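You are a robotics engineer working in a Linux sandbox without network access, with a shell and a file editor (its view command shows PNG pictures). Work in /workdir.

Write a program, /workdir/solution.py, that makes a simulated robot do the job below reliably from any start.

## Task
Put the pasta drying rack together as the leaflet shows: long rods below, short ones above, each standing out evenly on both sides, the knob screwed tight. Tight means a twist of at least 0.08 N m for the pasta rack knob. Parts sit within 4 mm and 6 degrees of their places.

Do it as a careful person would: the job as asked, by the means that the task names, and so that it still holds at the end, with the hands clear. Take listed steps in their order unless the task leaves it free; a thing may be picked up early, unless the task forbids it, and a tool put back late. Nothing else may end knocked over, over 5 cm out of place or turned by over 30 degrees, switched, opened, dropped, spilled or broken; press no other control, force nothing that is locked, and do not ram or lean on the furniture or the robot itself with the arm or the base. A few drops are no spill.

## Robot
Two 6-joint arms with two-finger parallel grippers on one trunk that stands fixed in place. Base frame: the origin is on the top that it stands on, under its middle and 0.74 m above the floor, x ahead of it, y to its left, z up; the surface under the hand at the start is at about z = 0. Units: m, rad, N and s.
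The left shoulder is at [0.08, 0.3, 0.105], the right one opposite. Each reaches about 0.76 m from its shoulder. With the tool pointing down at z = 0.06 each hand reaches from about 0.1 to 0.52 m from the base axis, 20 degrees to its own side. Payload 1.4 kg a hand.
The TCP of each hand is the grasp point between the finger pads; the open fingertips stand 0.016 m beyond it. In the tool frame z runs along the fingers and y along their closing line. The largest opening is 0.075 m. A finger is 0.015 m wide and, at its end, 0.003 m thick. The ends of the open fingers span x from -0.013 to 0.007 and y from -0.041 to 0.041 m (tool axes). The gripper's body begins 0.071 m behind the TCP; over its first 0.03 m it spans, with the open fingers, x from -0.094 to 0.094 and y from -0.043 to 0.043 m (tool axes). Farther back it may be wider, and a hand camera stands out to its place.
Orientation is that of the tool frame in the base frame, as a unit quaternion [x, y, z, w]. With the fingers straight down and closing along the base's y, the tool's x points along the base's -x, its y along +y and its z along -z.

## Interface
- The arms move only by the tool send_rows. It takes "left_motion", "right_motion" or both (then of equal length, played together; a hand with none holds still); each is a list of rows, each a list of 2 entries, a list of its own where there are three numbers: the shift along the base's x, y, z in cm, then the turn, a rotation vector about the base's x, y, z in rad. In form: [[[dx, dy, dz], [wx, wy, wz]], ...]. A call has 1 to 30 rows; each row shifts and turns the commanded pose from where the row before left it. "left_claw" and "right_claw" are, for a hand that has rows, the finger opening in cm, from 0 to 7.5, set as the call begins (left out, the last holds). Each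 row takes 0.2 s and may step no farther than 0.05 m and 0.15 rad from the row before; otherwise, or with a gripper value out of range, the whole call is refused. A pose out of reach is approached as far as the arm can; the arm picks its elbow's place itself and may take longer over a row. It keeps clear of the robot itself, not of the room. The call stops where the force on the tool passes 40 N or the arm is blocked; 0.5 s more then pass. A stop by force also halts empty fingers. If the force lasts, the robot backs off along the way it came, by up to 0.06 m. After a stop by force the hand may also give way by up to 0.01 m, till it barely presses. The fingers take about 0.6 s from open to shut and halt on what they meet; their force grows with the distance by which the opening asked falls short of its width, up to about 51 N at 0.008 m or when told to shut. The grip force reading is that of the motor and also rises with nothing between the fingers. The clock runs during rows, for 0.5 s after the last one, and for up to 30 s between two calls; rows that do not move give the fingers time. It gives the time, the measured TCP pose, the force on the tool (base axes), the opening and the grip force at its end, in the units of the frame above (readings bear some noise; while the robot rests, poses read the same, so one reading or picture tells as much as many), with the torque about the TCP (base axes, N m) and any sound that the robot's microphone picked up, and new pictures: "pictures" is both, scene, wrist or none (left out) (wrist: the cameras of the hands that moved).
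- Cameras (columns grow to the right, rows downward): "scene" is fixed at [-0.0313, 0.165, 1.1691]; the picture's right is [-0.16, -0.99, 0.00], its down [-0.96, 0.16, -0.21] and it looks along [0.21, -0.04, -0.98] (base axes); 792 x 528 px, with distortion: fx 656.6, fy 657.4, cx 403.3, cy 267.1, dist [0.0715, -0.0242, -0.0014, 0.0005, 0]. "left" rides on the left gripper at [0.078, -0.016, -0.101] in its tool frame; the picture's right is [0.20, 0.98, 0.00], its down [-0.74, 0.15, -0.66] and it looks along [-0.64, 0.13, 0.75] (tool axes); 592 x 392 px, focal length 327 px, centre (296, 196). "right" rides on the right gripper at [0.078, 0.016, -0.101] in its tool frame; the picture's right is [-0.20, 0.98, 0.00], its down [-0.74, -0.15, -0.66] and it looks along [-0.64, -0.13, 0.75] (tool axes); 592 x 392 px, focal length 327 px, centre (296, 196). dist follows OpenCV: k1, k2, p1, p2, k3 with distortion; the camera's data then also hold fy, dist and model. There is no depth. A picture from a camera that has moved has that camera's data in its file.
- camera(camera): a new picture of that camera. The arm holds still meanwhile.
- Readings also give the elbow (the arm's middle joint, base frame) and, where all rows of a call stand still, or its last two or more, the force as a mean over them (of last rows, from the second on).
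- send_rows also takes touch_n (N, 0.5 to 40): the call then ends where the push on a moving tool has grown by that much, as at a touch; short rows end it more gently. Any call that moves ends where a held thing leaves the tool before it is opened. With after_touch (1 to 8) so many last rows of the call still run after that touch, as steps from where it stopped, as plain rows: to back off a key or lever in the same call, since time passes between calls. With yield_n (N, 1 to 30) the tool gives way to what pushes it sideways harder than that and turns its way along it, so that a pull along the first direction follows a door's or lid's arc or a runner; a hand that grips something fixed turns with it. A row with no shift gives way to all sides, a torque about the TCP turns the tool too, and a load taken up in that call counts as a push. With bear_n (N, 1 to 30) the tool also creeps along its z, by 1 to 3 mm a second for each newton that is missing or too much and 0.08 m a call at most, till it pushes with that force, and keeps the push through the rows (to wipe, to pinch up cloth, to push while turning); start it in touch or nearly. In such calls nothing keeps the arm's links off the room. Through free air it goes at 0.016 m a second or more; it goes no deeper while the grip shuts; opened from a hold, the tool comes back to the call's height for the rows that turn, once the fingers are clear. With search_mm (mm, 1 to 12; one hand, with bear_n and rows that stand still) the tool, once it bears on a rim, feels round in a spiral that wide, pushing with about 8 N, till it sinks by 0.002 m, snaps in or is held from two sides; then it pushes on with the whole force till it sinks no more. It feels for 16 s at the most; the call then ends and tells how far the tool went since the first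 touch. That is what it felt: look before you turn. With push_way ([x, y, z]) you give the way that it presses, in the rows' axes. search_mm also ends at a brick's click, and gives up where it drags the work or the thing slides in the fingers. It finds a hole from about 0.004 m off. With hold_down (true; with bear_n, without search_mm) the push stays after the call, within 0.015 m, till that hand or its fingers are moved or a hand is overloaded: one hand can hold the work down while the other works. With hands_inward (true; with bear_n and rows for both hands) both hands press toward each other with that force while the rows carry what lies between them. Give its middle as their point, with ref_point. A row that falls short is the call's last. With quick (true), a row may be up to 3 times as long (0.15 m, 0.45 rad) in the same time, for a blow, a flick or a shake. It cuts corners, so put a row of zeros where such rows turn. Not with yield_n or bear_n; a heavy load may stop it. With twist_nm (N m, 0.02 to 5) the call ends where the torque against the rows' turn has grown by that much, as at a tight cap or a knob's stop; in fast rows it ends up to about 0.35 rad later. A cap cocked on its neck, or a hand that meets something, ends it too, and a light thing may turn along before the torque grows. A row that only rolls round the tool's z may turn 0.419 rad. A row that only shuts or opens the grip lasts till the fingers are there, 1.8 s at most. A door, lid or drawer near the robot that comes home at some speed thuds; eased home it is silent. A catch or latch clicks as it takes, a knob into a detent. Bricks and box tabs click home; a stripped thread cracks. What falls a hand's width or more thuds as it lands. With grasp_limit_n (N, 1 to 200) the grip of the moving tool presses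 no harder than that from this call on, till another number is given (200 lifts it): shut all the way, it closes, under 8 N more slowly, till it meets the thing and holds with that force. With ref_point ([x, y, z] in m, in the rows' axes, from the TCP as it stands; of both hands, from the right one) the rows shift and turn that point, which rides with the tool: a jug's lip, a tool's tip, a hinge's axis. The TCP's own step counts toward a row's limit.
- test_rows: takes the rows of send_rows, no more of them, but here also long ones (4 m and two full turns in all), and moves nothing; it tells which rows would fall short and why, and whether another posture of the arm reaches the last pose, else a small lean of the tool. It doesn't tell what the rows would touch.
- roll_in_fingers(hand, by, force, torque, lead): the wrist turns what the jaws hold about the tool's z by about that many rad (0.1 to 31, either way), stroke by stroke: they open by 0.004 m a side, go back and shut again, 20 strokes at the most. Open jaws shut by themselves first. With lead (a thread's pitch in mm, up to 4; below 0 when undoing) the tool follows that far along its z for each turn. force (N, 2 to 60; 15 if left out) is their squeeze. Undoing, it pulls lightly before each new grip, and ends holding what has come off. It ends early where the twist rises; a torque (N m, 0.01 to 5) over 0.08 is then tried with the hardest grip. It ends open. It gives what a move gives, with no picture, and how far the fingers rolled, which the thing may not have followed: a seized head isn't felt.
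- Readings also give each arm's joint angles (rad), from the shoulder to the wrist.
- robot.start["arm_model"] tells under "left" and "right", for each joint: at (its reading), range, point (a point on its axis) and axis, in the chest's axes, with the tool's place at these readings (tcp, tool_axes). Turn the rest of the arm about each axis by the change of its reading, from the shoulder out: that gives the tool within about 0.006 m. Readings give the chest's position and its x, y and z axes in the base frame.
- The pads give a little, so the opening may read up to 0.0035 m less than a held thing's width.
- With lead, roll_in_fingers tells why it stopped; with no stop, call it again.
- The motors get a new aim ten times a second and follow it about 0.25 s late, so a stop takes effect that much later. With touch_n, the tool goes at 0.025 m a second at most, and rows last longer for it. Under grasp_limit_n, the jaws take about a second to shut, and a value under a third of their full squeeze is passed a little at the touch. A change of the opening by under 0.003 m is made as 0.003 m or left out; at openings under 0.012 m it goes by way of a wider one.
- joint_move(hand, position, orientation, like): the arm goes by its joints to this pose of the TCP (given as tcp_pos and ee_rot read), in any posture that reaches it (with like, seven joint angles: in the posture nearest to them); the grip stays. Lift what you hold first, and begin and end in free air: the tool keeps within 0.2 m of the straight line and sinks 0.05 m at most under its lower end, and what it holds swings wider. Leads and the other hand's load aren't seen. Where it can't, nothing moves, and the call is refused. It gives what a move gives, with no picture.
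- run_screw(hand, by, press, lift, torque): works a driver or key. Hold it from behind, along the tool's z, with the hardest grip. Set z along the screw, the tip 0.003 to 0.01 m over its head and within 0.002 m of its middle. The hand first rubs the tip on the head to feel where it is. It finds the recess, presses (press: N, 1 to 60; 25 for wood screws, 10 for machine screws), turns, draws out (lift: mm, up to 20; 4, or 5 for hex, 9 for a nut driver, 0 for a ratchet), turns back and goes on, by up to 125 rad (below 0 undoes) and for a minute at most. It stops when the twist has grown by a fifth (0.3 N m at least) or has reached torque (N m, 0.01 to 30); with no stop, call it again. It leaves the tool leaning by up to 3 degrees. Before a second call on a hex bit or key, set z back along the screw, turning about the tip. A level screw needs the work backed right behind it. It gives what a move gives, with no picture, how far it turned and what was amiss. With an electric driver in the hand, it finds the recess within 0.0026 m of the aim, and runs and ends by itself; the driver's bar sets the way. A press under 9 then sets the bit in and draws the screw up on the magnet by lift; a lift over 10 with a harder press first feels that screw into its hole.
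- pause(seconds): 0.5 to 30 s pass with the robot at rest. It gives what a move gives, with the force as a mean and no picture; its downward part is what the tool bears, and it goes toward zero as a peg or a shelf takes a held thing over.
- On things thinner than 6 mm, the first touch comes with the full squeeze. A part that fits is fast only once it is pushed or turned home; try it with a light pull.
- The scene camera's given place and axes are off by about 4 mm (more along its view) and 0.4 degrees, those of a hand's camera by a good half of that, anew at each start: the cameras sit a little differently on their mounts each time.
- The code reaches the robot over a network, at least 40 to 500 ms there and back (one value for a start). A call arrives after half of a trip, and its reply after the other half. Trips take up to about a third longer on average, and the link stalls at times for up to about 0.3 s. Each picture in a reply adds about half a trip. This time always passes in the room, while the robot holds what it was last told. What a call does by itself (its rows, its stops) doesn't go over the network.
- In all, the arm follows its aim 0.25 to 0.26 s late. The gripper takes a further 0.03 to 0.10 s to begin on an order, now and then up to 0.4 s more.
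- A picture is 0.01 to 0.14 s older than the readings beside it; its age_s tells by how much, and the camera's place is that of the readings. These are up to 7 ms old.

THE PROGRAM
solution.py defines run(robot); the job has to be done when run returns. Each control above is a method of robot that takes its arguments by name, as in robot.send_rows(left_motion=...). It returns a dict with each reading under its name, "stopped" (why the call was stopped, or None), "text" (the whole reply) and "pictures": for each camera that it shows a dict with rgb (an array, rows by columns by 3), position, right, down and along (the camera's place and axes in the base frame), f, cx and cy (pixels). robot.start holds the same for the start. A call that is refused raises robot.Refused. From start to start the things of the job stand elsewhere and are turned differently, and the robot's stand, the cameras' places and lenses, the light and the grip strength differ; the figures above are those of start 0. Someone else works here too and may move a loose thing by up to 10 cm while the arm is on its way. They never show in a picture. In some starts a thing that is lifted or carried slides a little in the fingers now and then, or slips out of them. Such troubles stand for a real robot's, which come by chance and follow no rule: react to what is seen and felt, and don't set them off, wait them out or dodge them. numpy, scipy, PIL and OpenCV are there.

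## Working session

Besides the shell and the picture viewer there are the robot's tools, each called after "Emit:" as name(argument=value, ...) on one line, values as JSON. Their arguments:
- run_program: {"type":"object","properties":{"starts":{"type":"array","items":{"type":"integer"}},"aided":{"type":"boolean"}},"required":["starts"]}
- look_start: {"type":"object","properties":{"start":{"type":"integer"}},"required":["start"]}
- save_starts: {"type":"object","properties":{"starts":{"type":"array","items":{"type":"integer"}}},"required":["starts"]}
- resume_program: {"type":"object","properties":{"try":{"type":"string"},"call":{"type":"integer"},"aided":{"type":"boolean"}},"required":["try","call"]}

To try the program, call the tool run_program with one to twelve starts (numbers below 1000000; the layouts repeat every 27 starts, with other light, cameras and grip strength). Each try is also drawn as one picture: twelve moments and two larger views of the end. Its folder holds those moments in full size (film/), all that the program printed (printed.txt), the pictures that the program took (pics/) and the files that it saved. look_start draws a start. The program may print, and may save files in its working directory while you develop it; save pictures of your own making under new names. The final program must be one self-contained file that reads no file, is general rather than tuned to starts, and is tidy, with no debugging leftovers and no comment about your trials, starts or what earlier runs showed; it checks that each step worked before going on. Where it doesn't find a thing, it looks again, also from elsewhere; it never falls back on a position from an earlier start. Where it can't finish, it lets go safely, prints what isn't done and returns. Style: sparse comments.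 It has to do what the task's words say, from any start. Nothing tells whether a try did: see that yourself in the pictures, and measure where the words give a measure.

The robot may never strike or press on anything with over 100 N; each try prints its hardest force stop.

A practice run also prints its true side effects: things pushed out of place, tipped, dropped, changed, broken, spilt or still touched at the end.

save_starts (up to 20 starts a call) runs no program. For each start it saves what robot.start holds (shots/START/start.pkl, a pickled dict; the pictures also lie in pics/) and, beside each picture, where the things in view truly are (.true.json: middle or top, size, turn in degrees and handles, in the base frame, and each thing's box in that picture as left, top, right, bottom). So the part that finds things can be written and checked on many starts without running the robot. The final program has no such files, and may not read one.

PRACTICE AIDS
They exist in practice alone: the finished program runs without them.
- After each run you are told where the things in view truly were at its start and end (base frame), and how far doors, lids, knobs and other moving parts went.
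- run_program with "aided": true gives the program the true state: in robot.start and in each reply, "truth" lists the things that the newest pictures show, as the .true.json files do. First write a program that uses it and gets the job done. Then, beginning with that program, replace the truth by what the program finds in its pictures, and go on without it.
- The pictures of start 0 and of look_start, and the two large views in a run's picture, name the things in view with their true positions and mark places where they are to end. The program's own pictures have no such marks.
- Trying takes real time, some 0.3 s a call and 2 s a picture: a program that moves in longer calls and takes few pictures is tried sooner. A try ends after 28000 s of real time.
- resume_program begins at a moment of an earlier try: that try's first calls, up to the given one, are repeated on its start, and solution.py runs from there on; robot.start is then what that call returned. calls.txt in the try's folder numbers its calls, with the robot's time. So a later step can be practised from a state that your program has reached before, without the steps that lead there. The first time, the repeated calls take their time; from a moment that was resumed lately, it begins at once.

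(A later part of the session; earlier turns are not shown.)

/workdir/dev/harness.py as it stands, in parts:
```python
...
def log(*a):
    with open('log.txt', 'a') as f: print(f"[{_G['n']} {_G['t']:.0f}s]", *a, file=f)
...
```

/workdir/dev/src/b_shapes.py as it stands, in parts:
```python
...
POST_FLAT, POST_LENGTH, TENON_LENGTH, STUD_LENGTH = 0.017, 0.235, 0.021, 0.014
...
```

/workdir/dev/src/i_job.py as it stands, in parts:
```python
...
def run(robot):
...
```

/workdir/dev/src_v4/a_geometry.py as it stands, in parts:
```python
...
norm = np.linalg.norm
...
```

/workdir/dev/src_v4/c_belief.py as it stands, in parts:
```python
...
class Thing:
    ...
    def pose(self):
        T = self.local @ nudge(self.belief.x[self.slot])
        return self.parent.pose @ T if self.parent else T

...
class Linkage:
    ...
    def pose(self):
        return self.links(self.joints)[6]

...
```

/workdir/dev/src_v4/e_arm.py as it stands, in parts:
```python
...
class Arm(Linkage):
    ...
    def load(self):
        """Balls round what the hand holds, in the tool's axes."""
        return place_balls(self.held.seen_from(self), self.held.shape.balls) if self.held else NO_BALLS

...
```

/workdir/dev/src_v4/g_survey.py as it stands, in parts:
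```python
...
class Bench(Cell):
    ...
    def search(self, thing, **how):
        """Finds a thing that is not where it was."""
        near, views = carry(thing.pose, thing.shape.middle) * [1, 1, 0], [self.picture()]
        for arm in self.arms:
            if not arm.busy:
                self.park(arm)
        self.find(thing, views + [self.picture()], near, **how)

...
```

```bash
cd /workdir && awk '{print substr($0,1,330)}' runs/032_start64/log.txt | grep -n "" | sed -n '/\[ *20[0-9]/,/\[ *26[0-9]/p' | head -80; head -5 runs/032_start64/log.txt
```

```text
322:[202 582s]    fit 69.1 right surprise 4 long rod n27 0.89/0.50 d0.3 | foot n52 0.98/0.00 d1.4 | long rod n24 0.88/1.00 d1.3 | long rod n38 0.92/0.71 d1.3
323:[202 582s]    fit 69.2 right surprise 4 long rod n27 0.93/0.50 d0.4 | foot n52 0.98/0.00 d1.4 | long rod n24 0.88/1.00 d1.3 | long rod n38 0.92/0.71 d1.3
324:[202 582s]    fit 69.3 right surprise 4 long rod n27 0.89/0.50 d0.3 | foot n52 0.98/0.00 d1.4 | long rod n24 0.88/1.00 d1.3 | long rod n38 0.92/0.71 d1.3
325:[202 582s] glance done False progress [-24.9   4.9] doubt [6.19 2.84 1.8 ]
326:[204 591s]    fit 70.1 left surprise 5 long rod n124 1.00/1.00 d1.9 | foot n85 0.93/0.00 d0.6 | post n232 0.91/0.92 d0.5 | long rod n49 1.00/0.00 d0.5 | long rod n60 1.00/0.00 d0.5
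327:[204 591s]    fit 70.2 left surprise 5 long rod n124 1.00/1.00 d1.9 | foot n85 0.93/0.00 d0.6 | post n232 0.91/0.92 d0.5 | long rod n49 1.00/0.00 d0.5 | long rod n60 1.00/0.00 d0.5
328:[204 591s] glance done True progress [-25.4   6.6] doubt [2.54 1.78 0.62]
329:[206 597s] settle done progress [-6.6  1. ] doubt [2.61 1.86 0.86]
330:[209 606s]    fit 71.1 left surprise 21 long rod n12 0.86/0.33 d4.3 | foot n99 0.99/0.00 d1.6 | post n156 0.97/1.00 d1.6 | long rod n96 0.99/1.00 d1.6 | long rod n64 0.98/0.83 d1.6
331:[209 606s]    fit 71.2 left surprise 21 long rod n12 0.86/0.33 d4.3 | foot n99 0.99/0.00 d1.6 | post n156 0.97/1.00 d1.6 | long rod n96 0.99/1.00 d1.6 | long rod n64 0.98/0.83 d1.6
332:[209 606s]    fit 71.3 left surprise 22 long rod n18 0.94/0.94 d5.3 | foot n99 0.99/0.00 d1.6 | post n150 0.99/1.00 d1.6 | long rod n90 0.99/1.00 d1.6 | long rod n64 0.98/0.83 d1.6
333:[209 606s] glance done True progress [40.4  6.9] doubt [0.58 0.81 0.4 ]
334:[210 611s] settle done progress [-7.1  0.9] doubt [0.89 1.14 0.89]
335:[211 611s]    fit 72.1 left surprise 4 long rod n16 0.00/0.00 d0.2 | foot n98 0.99/0.00 d0.3 | post n156 0.97/1.00 d0.3 | long rod n95 1.00/1.00 d0.3 | long rod n64 0.98/0.83 d0.3
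336:[211 611s]    fit 72.2 left surprise 4 long rod n16 0.00/0.00 d0.2 | foot n98 0.99/0.00 d0.3 | post n156 0.97/1.00 d0.3 | long rod n95 1.00/1.00 d0.3 | long rod n64 0.98/0.83 d0.3
337:[211 611s]    fit 72.3 left surprise 4 long rod n16 0.00/0.00 d0.2 | foot n98 0.99/0.00 d0.3 | post n156 0.97/1.00 d0.3 | long rod n95 1.00/1.00 d0.3 | long rod n64 0.98/0.83 d0.3
338:[211 611s]    fit 72.4 left surprise 4 long rod n7 0.00/0.00 d0.2 | foot n98 0.99/0.00 d0.3 | post n156 0.97/1.00 d0.3 | long rod n95 1.00/1.00 d0.3 | long rod n64 0.98/0.83 d0.3
339:[211 611s]    fit 72.5 left surprise 4 foot n98 0.99/0.00 d0.3 | post n156 0.97/1.00 d0.3 | long rod n95 1.00/1.00 d0.3 | long rod n64 0.98/0.83 d0.3
340:[211 611s]    fit 72.6 left surprise 4 foot n98 0.99/0.00 d0.3 | post n156 0.97/1.00 d0.3 | long rod n95 1.00/1.00 d0.3 | long rod n64 0.98/0.83 d0.3
341:[211 611s] glance done False progress [-7.1  1. ] doubt [0.89 1.13 0.89]
342:[212 611s]    fit 73.1 right surprise 3 long rod n12 0.79/0.33 d0.5 | foot n57 0.86/0.00 d0.6 | long rod n22 0.95/1.00 d0.5 | long rod n34 0.97/0.92 d0.5
343:[212 611s]    fit 73.2 right surprise 3 long rod n12 0.79/0.33 d0.5 | foot n57 0.86/0.00 d0.6 | long rod n22 0.95/1.00 d0.5 | long rod n34 0.97/0.92 d0.5
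344:[212 611s]    fit 73.3 right surprise 3 long rod n12 0.71/0.33 d1.8 | foot n58 0.84/0.00 d0.6 | long rod n22 0.95/1.00 d0.5 | long rod n34 0.97/0.92 d0.5
345:[212 611s] glance done False progress [-6.4  2.5] doubt [0.65 0.52 0.71]
346:[217 626s] settle done progress [-4.   0.8] doubt [0.83 1.03 0.78]
347:[218 630s] has_entered progress [16.3  0.5] doubt [0.84 1.07 0.78]
348:[219 630s]    fit 74.1 left surprise 2 foot n98 0.99/0.00 d0.4 | post n156 0.97/1.00 d0.4 | long rod n96 1.00/1.00 d0.4 | long rod n65 0.98/0.83 d0.4
349:[219 630s]    fit 74.2 left surprise 2 foot n98 0.99/0.00 d0.4 | post n156 0.97/1.00 d0.4 | long rod n96 1.00/1.00 d0.4 | long rod n65 0.98/0.83 d0.4
350:[219 630s]    fit 74.3 left surprise 0 long rod n16 0.31/0.00 d0.1
351:[219 630s]    fit 74.4 left surprise 0 long rod n16 0.31/0.00 d0.1
352:[219 630s]    fit 74.5 left surprise 0 long rod n16 0.25/0.00 d2.8
353:[219 630s]    fit 74.6 left surprise 0 long rod n9 0.64/1.00 d0.2
354:[219 630s] has_entered done True
355:[219 630s] push_rod right 167.0
356:[222 640s]    fit 75.1 right surprise 7 long rod n11 0.71/0.25 d0.1 | foot n113 0.65/0.00 d0.7 | post n65 1.00/0.64 d0.7 | long rod n73 0.93/0.97 d0.8 | long rod n71 0.97/1.00 d0.8
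357:[222 640s]    fit 75.2 right surprise 7 long rod n11 0.71/0.25 d0.1 | foot n113 0.65/0.00 d0.7 | post n65 1.00/0.64 d0.7 | long rod n73 0.93/0.97 d0.8 | long rod n71 0.97/1.00 d0.8
358:[222 640s]    fit 75.3 right surprise 6 long rod n11 0.71/0.25 d0.1 | foot n113 0.65/0.00 d0.7 | post n65 1.00/0.64 d0.7 | long rod n73 0.93/0.97 d0.8 | long rod n71 0.97/1.00 d0.8
359:[222 640s]    fit 75.4 right surprise 7 long rod n24 0.96/0.58 d5.3 | foot n105 0.70/0.00 d0.7 | post n65 1.00/0.64 d0.7 | long rod n68 0.97/0.97 d0.8 | long rod n71 0.97/1.00 d0.8
360:[222 640s] glance done True progress [167.4   1.5] doubt [0.7  0.64 0.75]
361:[222 640s] leave progress [167.4   1.5] doubt [0.7  0.64 0.75]
362:[222 640s] release right
363:[224 646s] measure long rod
364:[226 653s]    fit 76.1 right surprise 2 foot n67 1.00/0.00 d0.5 | post n237 0.94/0.95 d0.5
365:[226 653s]    fit 76.2 right surprise 2 foot n67 1.00/0.00 d0.5 | post n237 0.94/0.95 d0.5
366:[226 653s]    fit 76.3 right surprise 9 foot n67 1.00/0.00 d0.6 | post n236 0.96/0.97 d0.6 | long rod n41 0.98/0.00 d0.5 | long rod n102 0.97/0.58 d0.5 | long rod n108 0.80/0.39 d5.9
367:[226 653s]    fit 76.4 right surprise 9 foot n67 1.00/0.00 d0.6 | post n236 0.96/0.97 d0.6 | long rod n41 0.98/0.00 d0.5 | long rod n102 0.97/0.58 d0.5 | long rod n108 0.78/0.39 d5.7
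368:[226 653s]    fit 76.5 right surprise 6 foot n67 1.00/0.00 d0.6 | post n236 0.96/0.97 d0.6 | long rod n41 0.98/0.00 d0.5 | long rod n103 0.98/0.58 d0.5 | long rod n108 0.99/1.00 d2.2
369:[228 659s]    fit 77.1 right surprise 4 foot n44 1.00/0.00 d1.1 | post n162 0.96/0.81 d1.2
370:[228 659s]    fit 77.2 right surprise 4 foot n44 1.00/0.00 d1.1 | post n162 0.96/0.81 d1.2
371:[228 659s]    fit 77.3 right surprise 7 foot n43 1.00/0.00 d1.1 | post n161 0.99/0.90 d1.2 | long rod n68 1.00/0.75 d1.2 | long rod n115 0.99/1.00 d1.3 | long rod n128 0.98/1.00 d1.7
372:[228 659s]    fit 77.4 right surprise 7 foot n43 1.00/0.00 d1.1 | post n161 0.99/0.90 d1.2 | long rod n68 1.00/0.75 d1.2 | long rod n115 0.99/1.00 d1.3 | long rod n128 0.98/1.00 d1.7
373:[228 659s] measure done [  0.6  45.9 107.7  60.4  78.6 -81.1] foot [280.1  75.5   0.2   0.   -0.   22.5]
374:      TRUTH foot(281,77,15 y23 t0) post(281,77,144 y-157 t0) lrod(281,75,112 y68 t39) lrod(298,34,138 y-67 t17) lrod(285,78,85 y-158 t0) knob(632,-253,16 y106 t0)
375:[230 666s]    fit 78.1 right surprise 6 foot n71 1.00/0.00 d1.7 | post n145 0.97/0.96 d1.6
376:[230 666s]    fit 78.2 right surprise 6 foot n71 1.00/0.00 d1.7 | post n145 0.97/0.96 d1.6
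377:[230 666s]    fit 78.3 right surprise 8 foot n69 1.00/0.00 d1.3 | post n144 0.96/0.96 d1.3 | long rod n55 0.98/1.00 d1.2 | long rod n75 0.83/0.88 d0.9 | long rod n106 0.99/1.00 d0.8
378:[230 666s]    fit 78.4 right surprise 8 foot n69 1.00/0.00 d1.3 | post n144 0.96/0.96 d1.3 | long rod n55 0.98/1.00 d1.2 | long rod n75 0.83/0.88 d0.9 | long rod n106 0.99/1.00 d0.8
379:[232 670s]    fit 79.1 right surprise 4 foot n76 1.00/0.00 d0.9 | post n123 0.98/1.00 d0.8
380:[232 670s]    fit 79.2 right surprise 4 foot n76 1.00/0.00 d0.9 | post n123 0.98/1.00 d0.8
381:[232 670s]    fit 79.3 right surprise 7 foot n76 0.99/0.00 d0.7 | post n124 0.98/1.00 d0.7 | long rod n55 1.00/1.00 d0.6 | long rod n74 0.88/0.75 d0.5 | long rod n101 0.99/1.00 d0.5
382:[232 670s]    fit 79.4 right surprise 7 foot n76 0.99/0.00 d0.7 | post n124 0.98/1.00 d0.7 | long rod n55 1.00/1.00 d0.6 | long rod n74 0.88/0.75 d0.5 | long rod n101 0.99/1.00 d0.5
383:[235 678s] push_rod right 46.2
384:[237 681s]    fit 80.1 right surprise 16 long rod n24 0.96/1.00 d0.4 | foot n119 0.13/0.00 d3.3 | post n56 0.33/0.00 d3.3 | long rod n60 0.27/0.32 d3.2 | long rod n66 0.15/0.00 d3.3
385:[237 681s]    fit 80.2 right surprise 14 long rod n24 0.96/1.00 d0.4 | foot n117 0.12/0.00 d3.0 | post n55 0.44/0.00 d3.0 | long rod n60 0.27/0.32 d2.9 | long rod n66 0.14/0.00 d3.0
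386:[237 681s]    fit 80.3 right surprise 36 long rod n23 0.91/1.00 d0.5 | foot n93 0.81/0.00 d31.6 | post n51 0.78/0.07 d31.4 | long rod n48 0.88/0.68 d30.8 | long rod n55 0.71/0.11 d31.0
387:[237 681s]    fit 80.4 right surprise 3 long rod n24 0.92/1.00 d0.4 | foot n117 0.12/0.00 d3.2 | post n57 0.37/0.14 d3.3 | long rod n60 0.23/0.29 d3.4 | long rod n63 0.17/0.00 d3.3
388:[237 681s] glance done True progress [6.  6.2] doubt [0.7  0.45 0.99]
389:[239 686s]    fit 81.1 right surprise 17 long rod n23 0.96/1.00 d0.1 | foot n109 0.54/0.00 d2.8 | post n56 0.92/0.64 d2.7 | long rod n61 0.77/0.62 d2.5 | long rod n62 0.82/0.16 d2.5
390:[239 686s]    fit 81.2 right surprise 17 long rod n23 0.96/1.00 d0.1 | foot n109 0.54/0.00 d2.8 | post n56 0.92/0.64 d2.7 | long rod n61 0.77/0.62 d2.5 | long rod n62 0.82/0.16 d2.5
391:[239 686s]    fit 81.3 right surprise 15 long rod n23 0.96/1.00 d0.1 | foot n109 0.85/0.00 d3.3 | post n57 0.93/0.64 d3.2 | long rod n60 0.77/0.55 d3.0 | long rod n63 0.86/0.21 d2.9
392:[239 686s] glance done True progress [40.1  3.4] doubt [0.69 0.33 0.92]
393:[241 690s]    fit 82.1 right surprise 21 long rod n21 0.95/1.00 d0.1 | foot n112 0.59/0.00 d3.6 | post n58 0.96/0.57 d3.6 | long rod n62 0.79/0.61 d3.4 | long rod n62 0.82/0.19 d3.4
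394:[241 690s]    fit 82.2 right surprise 21 long rod n21 0.95/1.00 d0.1 | foot n112 0.59/0.00 d3.6 | post n58 0.96/0.57 d3.6 | long rod n62 0.79/0.61 d3.4 | long rod n62 0.82/0.19 d3.4
395:[241 690s]    fit 82.3 right surprise 11 long rod n21 0.95/1.00 d0.1 | foot n111 0.86/0.00 d4.0 | post n57 0.96/0.57 d3.9 | long rod n62 0.79/0.55 d3.8 | long rod n63 0.83/0.16 d3.8
396:[241 690s]    fit 82.4 right surprise 11 long rod n21 0.95/1.00 d0.1 | foot n111 0.86/0.00 d4.0 | post n57 0.96/0.57 d3.9 | long rod n62 0.79/0.55 d3.8 | long rod n59 1.00/1.00 d3.4
397:[241 690s] glance done True progress [40.7  3.5] doubt [0.68 0.31 0.9 ]
398:[243 694s]    fit 83.1 right surprise 25 long rod n20 1.00/1.00 d0.1 | foot n114 0.60/0.00 d4.4 | post n56 0.96/0.57 d4.4 | long rod n62 0.79/0.62 d4.4 | long rod n60 1.00/1.00 d4.1
399:[243 694s]    fit 83.2 right surprise 25 long rod n20 1.00/1.00 d0.1 | foot n114 0.60/0.00 d4.4 | post n56 0.96/0.57 d4.4 | long rod n62 0.79/0.62 d4.4 | long rod n60 1.00/1.00 d4.1
400:[243 694s]    fit 83.3 right surprise 10 long rod n20 1.00/1.00 d0.1 | foot n114 0.87/0.00 d4.6 | post n57 0.96/0.57 d4.7 | long rod n62 0.81/0.62 d4.7 | long rod n61 0.97/1.00 d4.4
401:[243 694s] glance done True progress [41.4  2.9] doubt [0.67 0.29 0.87]
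[8 18s]    fit 3.1 left surprise 3 foot n158 0.98/0.00 d8.6
[8 18s]    fit 3.2 left surprise 4 foot n158 0.98/0.10 d8.6
[8 18s]    fit 3.3 left surprise 3 foot n158 0.98/0.00 d8.6
[8 18s]    fit 3.4 left surprise 4 foot n158 0.98/0.10 d8.6
[8 18s]    fit 3.5 left surprise 4 foot n159 0.98/1.00 d8.5
```

```bash
cd /workdir && cat > dev/t60.py <<'E'
import re,glob,numpy as np
J=[]
for f in sorted(glob.glob('runs/02[6-9]_*/log.txt')+glob.glob('runs/03*/log.txt')):
    last=None;what=None;phase=None
    for l in open(f):
        m=re.match(r'\[(\d+) \d+s\] (\w+) (.*)',l)
        if not m: continue
        if m[2]=='present': what=m[3];last=-25;phase='present'
        if m[2]=='push_rod': last=float(m[3].split()[1]);phase='push';what='rod'
        p=re.search(r'progress \[\s*(\S+)\s+(\S+?)\s*\]',l)
        if p and what and 'rod' in what:
            d=float(p[1])
            if m[2]=='glance' and last is not None:
                J.append((abs(d-last),round(d-last,1),f[5:-8],m[1],phase))
            if phase=='present': last=d
J.sort(reverse=True)
print(len(J))
for j in J[:60]: print(j[1:])
E
python dev/t60.py
```

```text
3125
(79.7, '032_start61', '291', 'present')
(56.2, '032_start61', '475', 'present')
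(47.0, '032_start64', '209', 'present')
(-40.2, '032_start64', '237', 'push')
(39.9, '027_start18', '97', 'present')
(-33.5, '030_start29', '312', 'push')
(33.4, '027_start23', '221', 'present')
(-33.2, '030_start49', '378', 'push')
(-30.7, '032_start54', '99', 'push')
(29.3, '029_start9', '170', 'present')
(29.0, '029_start15', '262', 'present')
(-28.7, '030_start28', '881', 'push')
(28.3, '027_start26', '289', 'present')
(27.3, '029_start15', '228', 'present')
(-27.3, '029_start4', '601', 'present')
(-23.9, '029_start16', '674', 'present')
(-23.4, '029_start16', '167', 'present')
(22.9, '029_start10', '208', 'present')
(22.8, '029_start16', '671', 'present')
(-22.8, '029_start5', '193', 'present')
(22.7, '029_start16', '305', 'present')
(22.7, '029_start16', '166', 'present')
(-22.5, '027_start14', '410', 'present')
(-22.1, '032_start60', '434', 'present')
(-21.6, '029_start5', '192', 'present')
(-21.4, '030_start51', '220', 'present')
(21.3, '029_start11', '198', 'present')
(-21.3, '029_start11', '325', 'present')
(20.5, '027_start26', '465', 'present')
(-20.3, '030_start35', '256', 'present')
(-19.9, '027_start26', '467', 'present')
(-19.6, '027_start8', '289', 'present')
(-19.4, '030_start30', '341', 'present')
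(-19.1, '027_start14', '399', 'present')
(-19.0, '027_start12', '164', 'present')
(18.9, '032_start54', '102', 'push')
(18.8, '029_start10', '689', 'present')
(-18.8, '027_start7', '112', 'present')
(-18.4, '029_start16', '115', 'present')
(-16.7, '030_start30', '357', 'present')
(-16.5, '029_start5', '452', 'present')
(-16.5, '029_start16', '344', 'present')
(-16.4, '030_start48', '419', 'present')
(-16.0, '027_start7', '248', 'present')
(15.7, '029_start10', '691', 'present')
(-15.4, '030_start30', '464', 'present')
(-15.2, '030_start30', '327', 'present')
(-15.1, '030_start29', '419', 'present')
(-15.0, '030_start29', '350', 'present')
(-15.0, '029_start15', '94', 'present')
(14.8, '030_start30', '465', 'present')
(-14.8, '027_start0', '333', 'present')
(-14.6, '030_start35', '378', 'present')
(-13.4, '027_start14', '395', 'present')
(12.8, '032_start54', '104', 'push')
(12.1, '030_start28', '153', 'present')
(12.1, '030_start49', '402', 'push')
(-12.0, '032_start61', '322', 'push')
(-11.8, '030_start41', '397', 'present')
(-11.8, '030_start48', '166', 'present')
```

```bash
cd /workdir && cat dev/lib.py | head -60; ls runs | awk -F_ '{print $1}' | sort | uniq -c | tr '\n' ' '; ls runs/029_start16/dbg | head -3; ls runs/032_start60/pics | head; df -h . | tail -1
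```

```text
import glob,pickle,sys,os,json,time
os.environ['OPENBLAS_NUM_THREADS']='1'
for f in sorted(glob.glob('/workdir/dev/src/*.py'))+['/workdir/dev/harness.py']: exec(compile(open(f).read(),f,'exec'))
log=print
def grid(ims,cols,out='/workdir/dev/v.png'):
    ims=list(ims)
    while len(ims)%cols: ims.append(np.zeros_like(ims[0]))
    cv2.imwrite(out,np.vstack([np.hstack(ims[i:i+cols]) for i in range(0,len(ims),cols)]))
def moment(run,i):
    job,cam,o=_load(f'{run}/dbg/{i:03d}.pkl'); arm=cam.parent
    return job,View(o['pictures'][cam.name],cam,job.arms),o
class Fake:
    def __init__(s,n): s.start=pickle.load(open(f'/workdir/shots/{n}/start.pkl','rb'))
def old_view(b,run,i):
    """replays picture i of an old run into bench b"""
    job,cam,o=_load(f'{run}/dbg/{i:03d}.pkl')
    for a,c in zip(b.arms,job.arms): a.take_reading(c.read); a.trail=c.trail; a.terms=a.error_terms(a.read,a.trail); a.opening=c.opening
    arm={a.name:a for a in b.arms}.get(cam.name)
    return View(o['pictures'][cam.name],arm.camera if arm else b.scene_camera,b.arms),o
def truths(s):
    th={}
    for f in glob.glob(f'/workdir/shots/{s}/pics/*.true.json'):
        for t in json.load(open(f))['things']: th[(t['name'],tuple(t['centre']))]=t
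    if s==3: th[1]=dict(name='leaflet',centre=[0.651,0.392,0],yaw=-94)
    if s==26: th[1]=dict(name='leaflet',centre=[0.66,0.40,0],yaw=-90)
    return list(th.values())
def layout(s,cls=None):
    """a job with everything at its true place"""
    b=(cls or Job)(Fake(s)); th=truths(s); g=lambda n:[t for t in th if t['name'].endswith(n)]
    P=lambda t,d=0:shift(np.array(t['centre'])*[1,1,0])@turn(Z,(t['yaw']+d)*DEG); z=spread(1,0.3)
    b.foot.put(P(g('foot')[0]),z); b.knob.put(P(g('knob')[0]),z); b.post.put(P(g('post')[0],41)@b.post.shape.restings[0],z)
    b.leaflet.put(P(g('leaflet')[0],90)@slide(X,-0.0965),z)
    for rest,rods,n in zip(b.rests,(b.rods[:4],b.rods[4:]),('long drying rod','short drying rod')):
        rest.put(P(sorted(g(n),key=lambda t:t['centre'][0])[1]),z)
        for rod,T in zip(rods,rest.pose@rest.shape.seats): rod.put(T,z,rest)
    b.widen_bounds()
    for a in b.arms: a.take_reading(PARKS[0].copy())
    return b
def zoom(v,p,half=40,sc=7,things=(),pts=()):
    c=v.project(np.array(p))[0]; M=np.array([[sc,0,sc*(half-c[0])],[0,sc,sc*(half-c[1])]])
    im=cv2.warpAffine(v.rgb.clip(0,255).astype(np.uint8)[:,:,::-1],M,(2*half*sc,)*2,flags=cv2.INTER_CUBIC)
    U=[contour(v,t,[t])[1] for t in things]+([v.project(np.array(pts))[0]] if len(pts) else [])
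    for uv in U:
        for u in uv: cv2.circle(im,tuple(int(x) for x in (M@np.r_[u,1]).clip(-1e4,1e4)),1,(0,255,0),-1)
    return im
def assemble(b,n=7):
    z=spread(1,0.3); b.post.put(b.foot.pose@slide(Z,FOOT_HEIGHT),z,b.foot)
    for rod,H in list(zip(b.rods,HOLES))[:n]: rod.put(b.post.pose@H,z,b.post)
def plan_view(b,extra=(),sc=520):
    """top and side sketch of a job's belief"""
    ims=[]
    for view in (0,1):
        im=np.full((520 if view==0 else 330,760,3),255,np.uint8)
        P=(lambda p:(int(380-p[1]*sc),int(400-p[0]*sc))) if view==0 else (lambda p:(int(380-p[1]*sc),int(320-p[2]*sc)))
        for t in b.things:
            if t.known:
                for s in t.shape.solids: cv2.polylines(im,[cv2.convexHull(np.array([P(p) for p in carry(t.pose,s)]))],True,(0,90,160),1)
        for balls,c in [(MAST,(0,0,0))]+[(a.balls(load=a.load()),c) for a,c in zip(b.arms,((200,0,0),(0,150,0)))]+[(e,(0,0,255)) for e in extra]:
            for q in balls: cv2.circle(im,P(q),int(q[3]*sc),c,1)
        ims.append(im)
      1 002       1 004       2 005       1 006       1 007       2 008       1 009      12 010       8 011       1 012       1 013       1 014       1 015       1 016       1 017       1 018       1 019       1 020       1 021       1 022       1 023       4 024       1 025       4 026      12 027       1 028      12 029      12 030       1 031      12 032 001.jpg
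001.pkl
002.jpg
000_left.json
000_left.png
000_right.json
000_right.png
000_scene.json
000_scene.png
001_scene.json
001_scene.png
008_scene.json
008_scene.png
/dev/vda        252G   31G   51G  39% /
```

```bash
cd /workdir && cat > dev/t61.py <<'E'
# believed against true progress at rod glances
exec(open('/workdir/dev/lib.py').read())
import re,pickle
class U(pickle.Unpickler):
    def persistent_load(s,n): return None if n=='ROBOT' else globals().get(n,Thing)
out=[]
for f in sorted(glob.glob('runs/029_*/log.txt')+glob.glob('runs/03*/log.txt')):
    last=None;what=None;phase=None;pic=None;run=f[:-8]
    for l in open(f):
        m=re.match(r'\[(\d+) \d+s\]\s+(\w+) (.*)',l)
        if not m: continue
        if m[2]=='fit': pic=int(m[3].split('.')[0]); cam=m[3].split()[1]
        if m[2]=='present': what=m[3];last=-25;phase='present'
        if m[2]=='push_rod': last=float(m[3].split()[1]);phase='push'
        p=re.search(r'progress \[\s*(\S+)\s+(\S+?)\s*\]',l)
        if p and what and 'rod' in what and phase=='present':
            d=float(p[1])
            if m[2]=='glance' and abs(d-last)>5:
                job,c,o=U(open(f'{run}/dbg/{pic:03d}.pkl','rb')).load()
                tr=o.get('truth') or []
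                post=[t for t in tr if t['name'].endswith(('post','foot'))]
                rod=job.at_hand; mid=rod.pose[:3,3]
                rs=[t for t in tr if t['name'].endswith('rod')]
                if not post or not rs: continue
                r=min(rs,key=lambda t:norm(t['centre']-mid))
                true=(rod.shape.half+POST_FLAT-norm((np.array(r['centre'])-post[0]['centre'])[:2]))*1e3
                out.append((run[5:],m[1],pic,'own' if c.parent is rod.parent else 'other',last,d,round(true,1)))
            last=d
out.sort(key=lambda o:-abs(o[5]-o[4]))
for o in out[:90]: print(*o,'BAD' if abs(o[5]-o[6])>4 else 'fix')
E
python dev/t61.py
```

```text
032_start61 291 98 other -7.1 72.6 -7.5 BAD
032_start61 475 164 other -7.0 49.2 20.5 BAD
032_start64 209 71 other -6.6 40.4 -5.3 BAD
029_start9 170 54 other 14.2 43.5 14.5 BAD
029_start15 262 97 other 15.0 44.0 14.0 BAD
029_start15 228 84 other 14.6 41.9 15.3 BAD
029_start4 601 185 own -25 -52.3 -56.9 BAD
029_start16 674 215 other -1.0 -24.9 -3.9 BAD
029_start16 167 63 own 39.4 16.0 17.1 fix
029_start10 208 71 other 15.8 38.7 16.3 BAD
029_start16 671 214 other -23.8 -1.0 -25.0 BAD
029_start5 193 68 own -6.4 -29.2 15.0 BAD
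029_start16 305 105 other 14.9 37.6 15.5 BAD
029_start16 166 62 other 16.7 39.4 17.1 BAD
032_start60 434 148 own -25 -47.1 -43.8 fix
029_start5 192 67 other 15.2 -6.4 15.0 BAD
030_start51 220 75 other 16.4 -5.0 16.8 BAD
029_start11 198 70 other 15.4 36.7 15.4 BAD
029_start11 325 113 other 15.6 -5.7 16.0 BAD
030_start35 256 88 other 16.9 -3.4 16.6 BAD
030_start30 341 126 other 15.9 -3.5 16.5 BAD
029_start10 689 215 own -25 -6.2 133.9 BAD
029_start16 115 41 other 16.0 -2.4 15.4 BAD
030_start30 357 133 other 16.8 0.1 16.5 BAD
029_start16 344 118 other 14.5 -2.0 15.6 BAD
029_start5 452 155 other 16.3 -0.2 14.7 BAD
030_start48 419 151 other 14.5 -1.9 14.1 BAD
029_start10 691 216 other -6.2 9.5 133.9 BAD
030_start30 464 169 other 16.0 0.6 15.5 BAD
030_start30 327 119 other 15.9 0.7 16.1 BAD
030_start29 419 156 other 14.4 -0.7 15.2 BAD
029_start15 94 37 other 15.3 0.3 15.2 BAD
030_start29 350 131 other 13.9 -1.1 16.3 BAD
030_start30 465 170 own 0.6 15.4 15.5 fix
030_start35 378 132 other 14.5 -0.1 14.6 BAD
030_start28 153 53 other -6.9 5.2 -7.0 BAD
030_start41 397 139 other 12.0 0.2 11.0 BAD
030_start48 166 58 other 13.1 1.3 3.9 fix
030_start29 119 41 other 11.2 1.1 1.5 fix
030_start48 188 65 other 15.0 5.1 3.0 fix
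030_start29 254 93 other 10.3 1.0 8.4 BAD
030_start48 151 54 other -24.6 -15.4 -16.7 fix
029_start17 215 71 other -32.1 -23.1 -23.6 fix
030_start50 262 89 other 9.7 0.9 5.2 BAD
030_start29 125 44 other -26.0 -34.8 -35.2 fix
032_start59 314 102 own -25 -33.8 -25.2 BAD
032_start59 316 103 other -33.8 -25.9 -25.4 fix
030_start48 182 63 other -7.4 -15.1 -15.8 fix
030_start48 194 68 other -23.2 -30.9 -32.0 fix
032_start76 356 121 own -25 -17.4 -15.8 fix
029_start11 326 114 own -5.7 1.5 16.0 BAD
029_start17 212 70 own -25 -32.1 -23.6 BAD
030_start48 205 73 own 15.2 22.1 13.3 BAD
030_start39 432 153 other 11.5 4.8 10.4 BAD
029_start10 693 217 other 9.5 16.2 133.0 BAD
029_start4 606 187 other -51.5 -44.9 -47.3 fix
030_start49 455 162 other 11.8 5.7 11.2 BAD
029_start5 338 115 own -25 -31.0 -28.9 fix
030_start47 191 64 own -7.6 -13.5 -7.6 BAD
030_start51 275 95 other -23.0 -28.9 -26.0 fix
030_start47 197 65 other 15.8 21.6 21.8 fix
030_start48 158 55 other -6.4 -11.8 -11.5 fix
030_start48 235 83 own -25 -30.4 -28.7 fix
029_start16 624 200 other -18.8 -24.1 -23.9 fix
029_start16 620 198 own -25 -19.8 -17.8 fix
032_start59 329 108 own -25 -30.2 -27.2 fix
032_start76 176 58 own -25 -30.1 -28.2 fix
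```

```bash
cd /workdir && sed -e "s/and phase=='present':/and phase=='push':/" dev/t61.py > dev/t62.py && python - <<'E'
s=open('/workdir/dev/t62.py').read()
s=s.replace("true=(rod.shape.half+POST_FLAT-norm((np.array(r['centre'])-post[0]['centre'])[:2]))*1e3","true=((np.array(r['centre'])-post[0]['centre'])*[1,1,0])@rod.pose[:3,2]*1e3; drag=norm((post[0]['centre']-job.post.pose[:3,3])[:2])*1e3")
s=s.replace("last,d,round(true,1)))","0,round(d-last,1),round(true,1),'goal',last,'drag',round(drag)))").replace("            last=d\n","").replace("abs(d-last)>5","abs(d-last)>3")
open('/workdir/dev/t62.py','w').write(s)
E
python dev/t62.py
```

```text
032_start64 237 80 own 0 -40.2 -41.6 goal 46.2 drag 30 fix
030_start29 312 116 own 0 -33.5 -32.9 goal 127.0 drag 30 fix
030_start49 378 135 own 0 -33.2 -30.4 goal 127.0 drag 24 fix
032_start54 99 37 own 0 -30.7 3.0 goal 167.0 drag 1 BAD
032_start54 102 38 own 0 18.9 6.7 goal 167.0 drag 4 BAD
032_start54 104 39 own 0 12.8 1.7 goal 167.0 drag 3 BAD
030_start49 402 144 own 0 12.1 9.8 goal -33.8 drag 1 fix
032_start61 322 108 own 0 -12.0 -72.5 goal 80.6 drag 61 BAD
032_start60 371 126 own 0 -10.6 -3.7 goal 127.0 drag 4 BAD
030_start49 376 134 own 0 -10.1 -31.8 goal 127.0 drag 21 BAD
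032_start61 436 150 own 0 -9.8 -74.0 goal 82.2 drag 65 BAD
032_start60 369 125 own 0 -9.7 -6.8 goal 127.0 drag 3 fix
032_start61 301 101 own 0 -9.4 2.8 goal 167.0 drag 3 BAD
030_start49 404 145 own 0 8.1 4.2 goal -33.8 drag 3 fix
032_start61 324 109 own 0 -7.0 -71.8 goal 80.6 drag 66 BAD
032_start61 438 151 own 0 -6.8 -73.4 goal 82.2 drag 67 BAD
030_start49 380 136 own 0 -6.2 -28.3 goal 127.0 drag 23 BAD
032_start64 239 81 own 0 -6.1 -6.6 goal 46.2 drag 4 fix
030_start51 406 143 own 0 -5.9 -8.5 goal 127.0 drag 6 fix
032_start64 241 82 own 0 -5.5 -6.6 goal 46.2 drag 5 fix
030_start47 205 69 own 0 -5.4 -4.8 goal 167.0 drag 2 fix
030_start30 410 152 own 0 4.9 5.4 goal 127.0 drag 5 fix
032_start61 326 110 own 0 -4.9 -70.4 goal 80.6 drag 66 BAD
032_start64 243 83 own 0 -4.8 -5.4 goal 46.2 drag 5 fix
032_start64 395 135 own 0 4.8 6.9 goal 127.0 drag 4 fix
030_start47 207 70 own 0 -4.6 -3.5 goal 167.0 drag 1 fix
030_start50 438 150 own 0 4.4 7.8 goal 127.0 drag 2 fix
032_start64 106 37 own 0 -4.1 -1.0 goal 167.0 drag 2 fix
032_start70 362 122 own 0 -4.1 -3.2 goal 127.0 drag 1 fix
032_start54 97 36 own 0 -3.9 -2.0 goal 167.0 drag 0 fix
030_start29 314 117 own 0 3.8 3.5 goal 127.0 drag 2 fix
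030_start49 382 137 own 0 -3.8 -27.6 goal 127.0 drag 25 BAD
030_start48 299 109 own 0 3.5 3.4 goal 167.0 drag 2 fix
032_start59 423 143 own 0 3.5 3.3 goal 127.0 drag 2 fix
032_start61 245 83 own 0 3.5 4.2 goal 167.0 drag 0 fix
030_start47 201 67 own 0 3.4 4.7 goal 167.0 drag 5 fix
030_start48 123 44 own 0 -3.4 -2.2 goal 167.0 drag 1 fix
032_start64 393 134 own 0 -3.4 -2.0 goal 127.0 drag 1 fix
030_start29 316 118 own 0 3.3 2.0 goal 127.0 drag 2 fix
032_start70 155 47 own 0 3.3 4.2 goal 167.0 drag 3 fix
030_start51 408 144 own 0 3.2 1.8 goal 127.0 drag 2 fix
```

```bash
cd /workdir && L(){ awk -v a=$2 -v b=$3 '{n=substr($1,2)+0; if ($1 ~ /^\[/) on=(n>=a&&n<=b); if(on) print substr($0,1,250)}' runs/$1/log.txt; }; declare -f L > dev/L.sh; L 032_start54 93 112
```

```text
[93 231s] has_entered progress [13.2  0.9] doubt [0.81 1.08 0.7 ]
[94 231s]    fit 35.1 right surprise 1 foot n52 0.98/0.00 d0.6 | post n280 0.99/0.80 d0.4
[94 231s]    fit 35.2 right surprise 1 foot n52 0.98/0.00 d0.7 | post n280 0.99/0.79 d0.4
[94 231s]    fit 35.3 right surprise 1 long rod n69 1.00/0.00 d0.8
[94 231s]    fit 35.4 right surprise 1 long rod n69 1.00/0.00 d0.8
[94 231s]    fit 35.5 right surprise 1 long rod n68 1.00/0.00 d0.8
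[94 231s] has_entered done True
[94 231s] push_rod left 167.0
[97 242s]    fit 36.1 left surprise 15 long rod n18 0.72/0.00 d0.7 | foot n44 1.00/0.00 d2.5 | post n230 0.59/0.64 d2.7
[97 242s]    fit 36.2 left surprise 15 long rod n18 0.72/0.00 d0.7 | foot n44 1.00/0.00 d2.5 | post n230 0.59/0.64 d2.7
[97 242s]    fit 36.3 left surprise 4 long rod n18 0.72/0.00 d0.4 | foot n44 1.00/0.00 d2.9 | post n229 0.23/0.64 d3.0
[97 242s]    fit 36.4 left surprise 14 long rod n18 0.67/0.00 d0.7 | foot n44 1.00/0.00 d2.5 | post n231 0.59/0.64 d2.6
[97 242s] glance done True progress [163.1   6.1] doubt [1.09 0.47 0.68]
[99 245s]    fit 37.1 left surprise 11 long rod n16 0.69/0.00 d0.2 | foot n40 1.00/0.00 d0.9 | post n240 0.96/0.35 d1.0
[99 245s]    fit 37.2 left surprise 11 long rod n16 0.69/0.00 d0.2 | foot n40 1.00/0.00 d0.9 | post n240 0.96/0.35 d1.0
[99 245s]    fit 37.3 left surprise 30 long rod n100 0.52/0.42 d36.5 | foot n40 1.00/0.00 d0.7 | post n67 0.92/0.00 d0.8
[99 245s]    fit 37.4 left surprise 11 long rod n19 0.63/0.00 d0.2 | foot n40 1.00/0.00 d0.9 | post n240 0.96/0.35 d1.0
[99 245s] glance done True progress [136.3 131.8] doubt [1.36 0.65 5.06]
[102 254s]    fit 38.1 left surprise 1 long rod n22 0.18/0.00 d0.4 | foot n24 0.17/0.00 d1.1 | post n236 0.11/0.02 d1.1
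[102 254s]    fit 38.2 left surprise 5 long rod n22 0.14/0.00 d0.4 | foot n24 0.17/0.00 d2.1 | post n224 0.18/0.02 d2.1
[102 254s]    fit 38.3 left surprise 1 long rod n24 0.12/0.00 d0.1 | foot n24 0.21/0.00 d4.9 | post n229 0.17/0.01 d4.9
[102 254s]    fit 38.4 left surprise 7 long rod n22 0.18/0.00 d0.5 | foot n24 0.17/0.00 d1.6 | post n233 0.21/0.02 d1.5
[102 254s]    fit 38.5 left surprise 7 long rod n22 0.18/0.00 d0.2 | foot n24 0.21/0.00 d3.1
[102 254s]    fit 38.6 left surprise 50 long rod n24 0.17/0.00 d0.6 | foot n27 1.00/0.00 d8.0
[102 254s]    fit 38.7 left surprise 54 long rod n24 0.71/0.00 d6.6 | foot n27 1.00/0.00 d8.0
[102 254s]    fit 38.8 left surprise 3 long rod n21 0.24/0.00 d1.6 | foot n0 0.00/0.00 d0.0
[102 254s] glance done False progress [185.9  13.2] doubt [2.   1.54 6.97]
[104 258s]    fit 39.1 left surprise 10 long rod n20 0.55/0.00 d1.3 | foot n24 1.00/0.00 d2.9 | post n202 0.17/0.04 d3.0
[104 258s]    fit 39.2 left surprise 11 long rod n20 0.55/0.00 d0.4 | foot n24 1.00/0.00 d3.1 | post n208 0.15/0.03 d3.2
[104 258s]    fit 39.3 left surprise 8 long rod n18 0.72/0.00 d1.4 | foot n27 1.00/0.00 d6.5 | post n175 0.18/0.26 d6.6
[104 258s]    fit 39.4 left surprise 6 long rod n19 0.47/0.00 d4.3 | foot n24 1.00/0.00 d2.8 | post n177 0.21/0.04 d2.8
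[104 258s]    fit 39.5 left surprise 4 long rod n20 0.30/0.00 d0.1 | foot n25 1.00/0.00 d2.3
[104 258s]    fit 39.6 left surprise 5 long rod n20 0.15/0.00 d3.0 | foot n24 1.00/0.00 d2.3
[104 258s]    fit 39.7 left surprise 5 long rod n21 0.86/0.00 d2.4 | foot n24 1.00/0.00 d2.3
[104 258s]    fit 39.8 left surprise 7 long rod n20 0.70/0.00 d1.8 | foot n24 1.00/0.00 d2.3
[104 258s] glance done False progress [179.8   1.5] doubt [2.16 1.47 8.55]
[104 258s] leave progress [179.8   1.5] doubt [2.16 1.47 8.55]
[104 258s] release left
[106 263s] measure long rod
[108 266s]    fit 40.1 right surprise 8 foot n69 0.94/0.00 d4.6 | post n290 0.98/0.83 d4.6
[108 266s]    fit 40.2 right surprise 8 foot n69 0.94/0.00 d4.6 | post n290 0.98/0.83 d4.6
[108 266s]    fit 40.3 right surprise 24 foot n68 0.94/0.00 d4.7 | post n295 0.98/0.83 d4.7 | long rod n139 0.99/1.00 d9.3
[108 266s]    fit 40.4 right surprise 14 foot n68 0.94/0.00 d4.7 | post n290 0.99/0.83 d4.7 | long rod n138 0.91/0.32 d4.9
[110 274s]    fit 41.1 left surprise 3 foot n75 0.99/0.00 d1.8 | post n153 0.96/0.90 d1.8
[110 274s]    fit 41.2 left surprise 3 foot n75 0.99/0.00 d1.8 | post n153 0.96/0.90 d1.8
[110 274s]    fit 41.3 left surprise 9 foot n74 0.99/0.00 d1.9 | post n152 0.96/0.95 d1.8 | long rod n135 1.00/1.00 d2.6
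[110 274s]    fit 41.4 left surprise 9 foot n74 0.99/0.00 d1.9 | post n152 0.96/0.95 d1.8 | long rod n135 1.00/1.00 d2.6
[110 274s] measure done [ -0.8   0.4  54.5  90.7 -52.8 -91.2] foot [264.6 -85.8  -0.    0.    0.   -2. ]
      TRUTH foot(265,-86,15 y178 t0) post(265,-86,144 y-2 t0) lrod(264,-86,85 y-3 t36) knob(439,-463,16 y177 t0)
[110 274s] CHECKPOINT fit_rod0
[110 274s] lift long rod left 0.83 hold [  -3.     0.  -134.   127.3    0.   127.3]
```

```bash
cd /workdir && . dev/L.sh; L 032_start61 428 500 | grep -v "   fit"; echo; L 032_start60 428 445 | grep -v "   fit"
```

```text
[433 1269s] push_rod left 82.2
[436 1276s] glance done False progress [72.4 10.6] doubt [1.02 1.21 1.36]
[438 1282s] glance done False progress [75.4 10.2] doubt [1.14 1.48 1.68]
[440 1288s] glance done False progress [80.3  9. ] doubt [1.25 1.72 1.95]
[442 1294s] glance done False progress [82.   8.6] doubt [1.35 1.92 2.19]
[442 1294s] leave progress [82.   8.6] doubt [1.35 1.92 2.19]
[442 1294s] release left
[444 1302s] measure long rod
[452 1349s] measure done [  0.4  -0.8 135.8 -93.6  72.3 121. ] foot [200.8 -70.   -0.3   0.   -0.  -82.7]
      TRUTH foot(155,-128,15 y-82 t0) post(155,-128,144 y-82 t0) lrod(200,-70,164 y-128 t60) lrod(155,-127,112 y-37 t36) lrod(156,-128,139 y8 t36) lrod(156,-128,85 y-82 t36) srod(155,-129,193 y-82 t18) knob(293,-435,16 y43 t0)
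[452 1349s] CHECKPOINT fit_rod3
[452 1349s] lift short rod right 0.82 hold [ -3.    0.  -94.  127.3   0.  127.3]
[466 1395s] lift done [  -0.2    0.4  -35.4 -124.2    0.9 -129.7] w 10.8
[466 1395s] present short rod
[466 1395s] park left
[469 1407s] glance done False progress [-25.8   2.6] doubt [4.46 2.61 1.92]
[471 1414s] glance done True progress [-21.7   4.7] doubt [1.67 1.77 0.77]
[472 1422s] settle done progress [-7.   0.4] doubt [1.72 1.79 0.91]
[475 1432s] glance done False progress [49.2  1.3] doubt [1.64 1.91 0.5 ]
[478 1453s] glance done False progress [49.1  2.4] doubt [0.98 1.04 0.48]
[480 1464s] glance done False progress [49.2  3.3] doubt [0.89 0.92 0.37]
[480 1464s] SETBACK the short rod cannot be seen at its place @ attempt/attempt/fit_rod/thread_rod/present 
      TRUTH foot(156,-130,15 y-83 t0) post(156,-130,144 y-83 t0) lrod(200,-74,164 y-129 t55) lrod(155,-129,112 y-38 t36) lrod(156,-129,139 y7 t36) lrod(156,-130,85 y-82 t36) srod(262,-120,220 y-39 t45) srod(157,-132,193 y-83 t18) knob(293,-435,16 y43
[480 1464s] recover 
[482 1468s] lay_down right [ 394.9 -354.6    6.   -65.9   71.4   65.9]
[486 1482s] release right
[493 1509s] search foot
[494 1509s] park left
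[495 1530s] park right
[499 1541s] study short rod
[499 1541s] park left
[500 1577s] SETBACK no free way for the right arm @ locate/study/look_round/look_at/move 
      TRUTH foot(156,-130,15 y-83 t0) post(156,-130,144 y-83 t0) lrod(200,-74,164 y-129 t55) lrod(155,-129,112 y-38 t36) lrod(156,-129,139 y7 t36) lrod(156,-130,85 y-82 t36) srod(395,-353,6 y-94 t0) srod(157,-132,193 y-83 t18) knob(293,-435,16 y43 t0

[430 1082s] lift done [  -7.9   -0.   -93.1 -117.3   -1.1 -136.2] w 10.6
[430 1082s] present short rod
[430 1082s] park left
[434 1095s] glance done False progress [-47.1  28.2] doubt [5.85 1.41 2.52]
[436 1102s] glance done True progress [-51.6  28.7] doubt [0.6  0.94 0.32]
[436 1102s] SETBACK the right arm cannot go that way @ present/settle/settle/glide/follow 
      TRUTH foot(200,57,15 y-107 t0) post(200,57,144 y73 t0) lrod(200,57,166 y-152 t54) lrod(199,57,139 y163 t54) lrod(201,56,112 y118 t54) srod(375,29,248 y162 t35) srod(200,57,193 y-107 t36) srod(199,58,220 y-62 t53) knob(356,-495,16 y121 t0)
[436 1102s] recover 
[438 1104s] lay_down right [ 332.  -384.4    6.   -43.1   82.3   43.1]
[441 1113s] release right
```

```bash
cd /workdir && . dev/L.sh; L 032_start61 628 660 | grep -v "TRUTH" | cut -c1-150 | grep -v "fit [0-9]*\.\([3-9]\|[1-9][0-9]\)"; echo; L 032_start64 478 505 | cut -c1-150 | grep -v "fit [0-9]*\.\([3-9]\|[1-9][0-9]\)"; grep -A1 "SETBACK the knob is not" runs/032_start6[14]/log.txt | grep -o "knob(.*"
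```

```text
[628 2092s]    fit 217.1 right surprise 1 knob n60 0.97/0.00 d0.2
[628 2092s]    fit 217.2 right surprise 1 knob n60 0.97/0.00 d0.2
[630 2095s]    fit 218.1 right surprise 4 knob n70 0.91/0.00 d0.8
[630 2095s]    fit 218.2 right surprise 4 knob n70 0.91/0.00 d0.8
[635 2104s]    fit 219.1 right surprise 1 knob n59 0.80/0.00 d1.0
[635 2104s]    fit 219.2 right surprise 1 knob n58 0.86/0.00 d0.9
[635 2104s] lift done [  -0.5   -0.2   17.8 -176.7    1.1  -27.3] w 30.8
[635 2104s] lay_down right [ 448.2 -124.9    2.     0.     0.    95.6]
[638 2112s]    fit 220.1 right surprise 2 knob n53 0.87/0.00 d0.9
[638 2112s]    fit 220.2 right surprise 2 knob n53 0.87/0.00 d0.9
[639 2116s] release right
[641 2120s] study knob
[643 2127s]    fit 221.1 right surprise 0 knob n56 1.00/0.00 d1.6
[643 2127s]    fit 221.2 right surprise 0 knob n56 1.00/0.00 d1.6
[645 2137s]    fit 222.1 left surprise 1 knob n41 0.95/0.00 d0.2
[645 2137s]    fit 222.2 left surprise 1 knob n41 0.93/0.00 d0.3
[645 2137s] study done True [ 449.3 -125.1    0.1   -0.1   -0.1    1.7]
[645 2137s] lift knob left 0.35 hold [ -0.7   0.   17.7   0.  137.    0. ]
[645 2137s] park right
[648 2151s]    fit 223.1 left surprise 0 knob n69 0.01/0.00 d0.6
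[648 2151s]    fit 223.2 left surprise 0 knob n69 0.01/0.00 d0.6
[648 2151s] SETBACK the knob is not where it was seen @ start_knob/fetch/lift/grasp/take 
[648 2151s] recover 
[652 2170s]    fit 224.1 left surprise 3 foot n52 0.94/0.00 d1.1 | post n145 0.86/0.14 d1.0
[652 2170s]    fit 224.2 left surprise 3 foot n52 0.94/0.00 d1.1 | post n145 0.86/0.14 d1.0
[654 2177s]    fit 225.1 right surprise 5 foot n82 0.83/0.00 d1.7 | post n118 0.96/0.00 d1.6
[654 2177s]    fit 225.2 right surprise 5 foot n82 0.83/0.00 d1.7 | post n118 0.96/0.00 d1.6
[654 2177s] study knob
[656 2187s]    fit 226.1 right surprise 0 knob n45 0.00/0.00 d0.0
[656 2187s]    fit 226.2 right surprise 0 knob n45 0.00/0.00 d0.0
[658 2197s]    fit 227.1 left surprise 38 knob n46 0.37/0.00 d46.4
[658 2197s]    fit 227.2 left surprise 0 knob n56 0.00/0.00 d0.0
[660 2204s]    fit 228.1 left surprise 2 knob n53 0.87/0.00 d2.1
[660 2204s]    fit 228.2 left surprise 2 knob n53 0.87/0.00 d2.1
[660 2204s] study done True [ 545.6 -113.3    0.6   -0.1    0.2    0.4]
[660 2204s] lift knob left 0.39 hold [ -0.7   0.   17.7   0.  137.    0. ]

[482 1371s]    fit 166.1 right surprise 3 knob n72 1.00/0.00 d2.7
[482 1371s]    fit 166.2 right surprise 3 knob n72 1.00/0.00 d2.7
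[482 1371s] lift done [  1.4   0.2  24.   -2.  140.   -1.1] w 28.8
[482 1371s] lay_down right [329.8 -73.7   2.    0.    0.   18.7]
[484 1376s]    fit 167.1 right surprise 1 knob n72 0.97/0.00 d0.3
[484 1376s]    fit 167.2 right surprise 1 knob n72 0.97/0.00 d0.3
[485 1380s] release right
[487 1385s] study knob
[489 1390s]    fit 168.1 right surprise 0 knob n59 1.00/0.00 d2.4
[489 1390s]    fit 168.2 right surprise 0 knob n59 1.00/0.00 d2.4
[491 1399s]    fit 169.1 right surprise 1 knob n63 0.98/0.00 d0.7
[491 1399s]    fit 169.2 right surprise 1 knob n63 0.98/0.00 d0.7
[491 1399s] study done True [331.1 -73.8  -0.1   0.   -0.1   2.4]
[491 1399s] lift knob left 0.14 hold [ -0.7   0.   17.7   0.  135.    0. ]
[491 1399s] park right
[495 1439s]    fit 170.1 left surprise 0 knob n68 0.00/0.00 d0.0
[495 1439s]    fit 170.2 left surprise 0 knob n68 0.00/0.00 d0.0
[495 1439s] SETBACK the knob is not where it was seen @ start_knob/fetch/lift/grasp/take 
      TRUTH foot(264,119,15 y-54 t0) post(264,119,144 y125 t0) lrod(263,119,112 y-9 t36) lrod(264,119,139 y-146 t18) lrod(266,116,85 y126 t0) lrod(264
[495 1439s] recover 
[499 1457s]    fit 171.1 left surprise 4 foot n66 0.98/0.00 d0.8 | post n116 0.94/0.00 d0.8
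[499 1457s]    fit 171.2 left surprise 4 foot n66 0.98/0.00 d0.8 | post n116 0.94/0.00 d0.8
[502 1469s]    fit 172.1 left surprise 9 foot n106 0.91/0.00 d2.1 | post n120 0.96/0.00 d2.0
[502 1469s]    fit 172.2 left surprise 9 foot n106 0.91/0.00 d2.1 | post n120 0.96/0.00 d2.0
[502 1469s] study knob
[505 1484s]    fit 173.1 left surprise 0 knob n68 0.00/0.00 d0.0
[505 1484s]    fit 173.2 left surprise 0 knob n68 0.00/0.00 d0.0
[505 1484s] park left
knob(545,-110,16 y-127 t0)
knob(305,-129,16 y85 t0)
```

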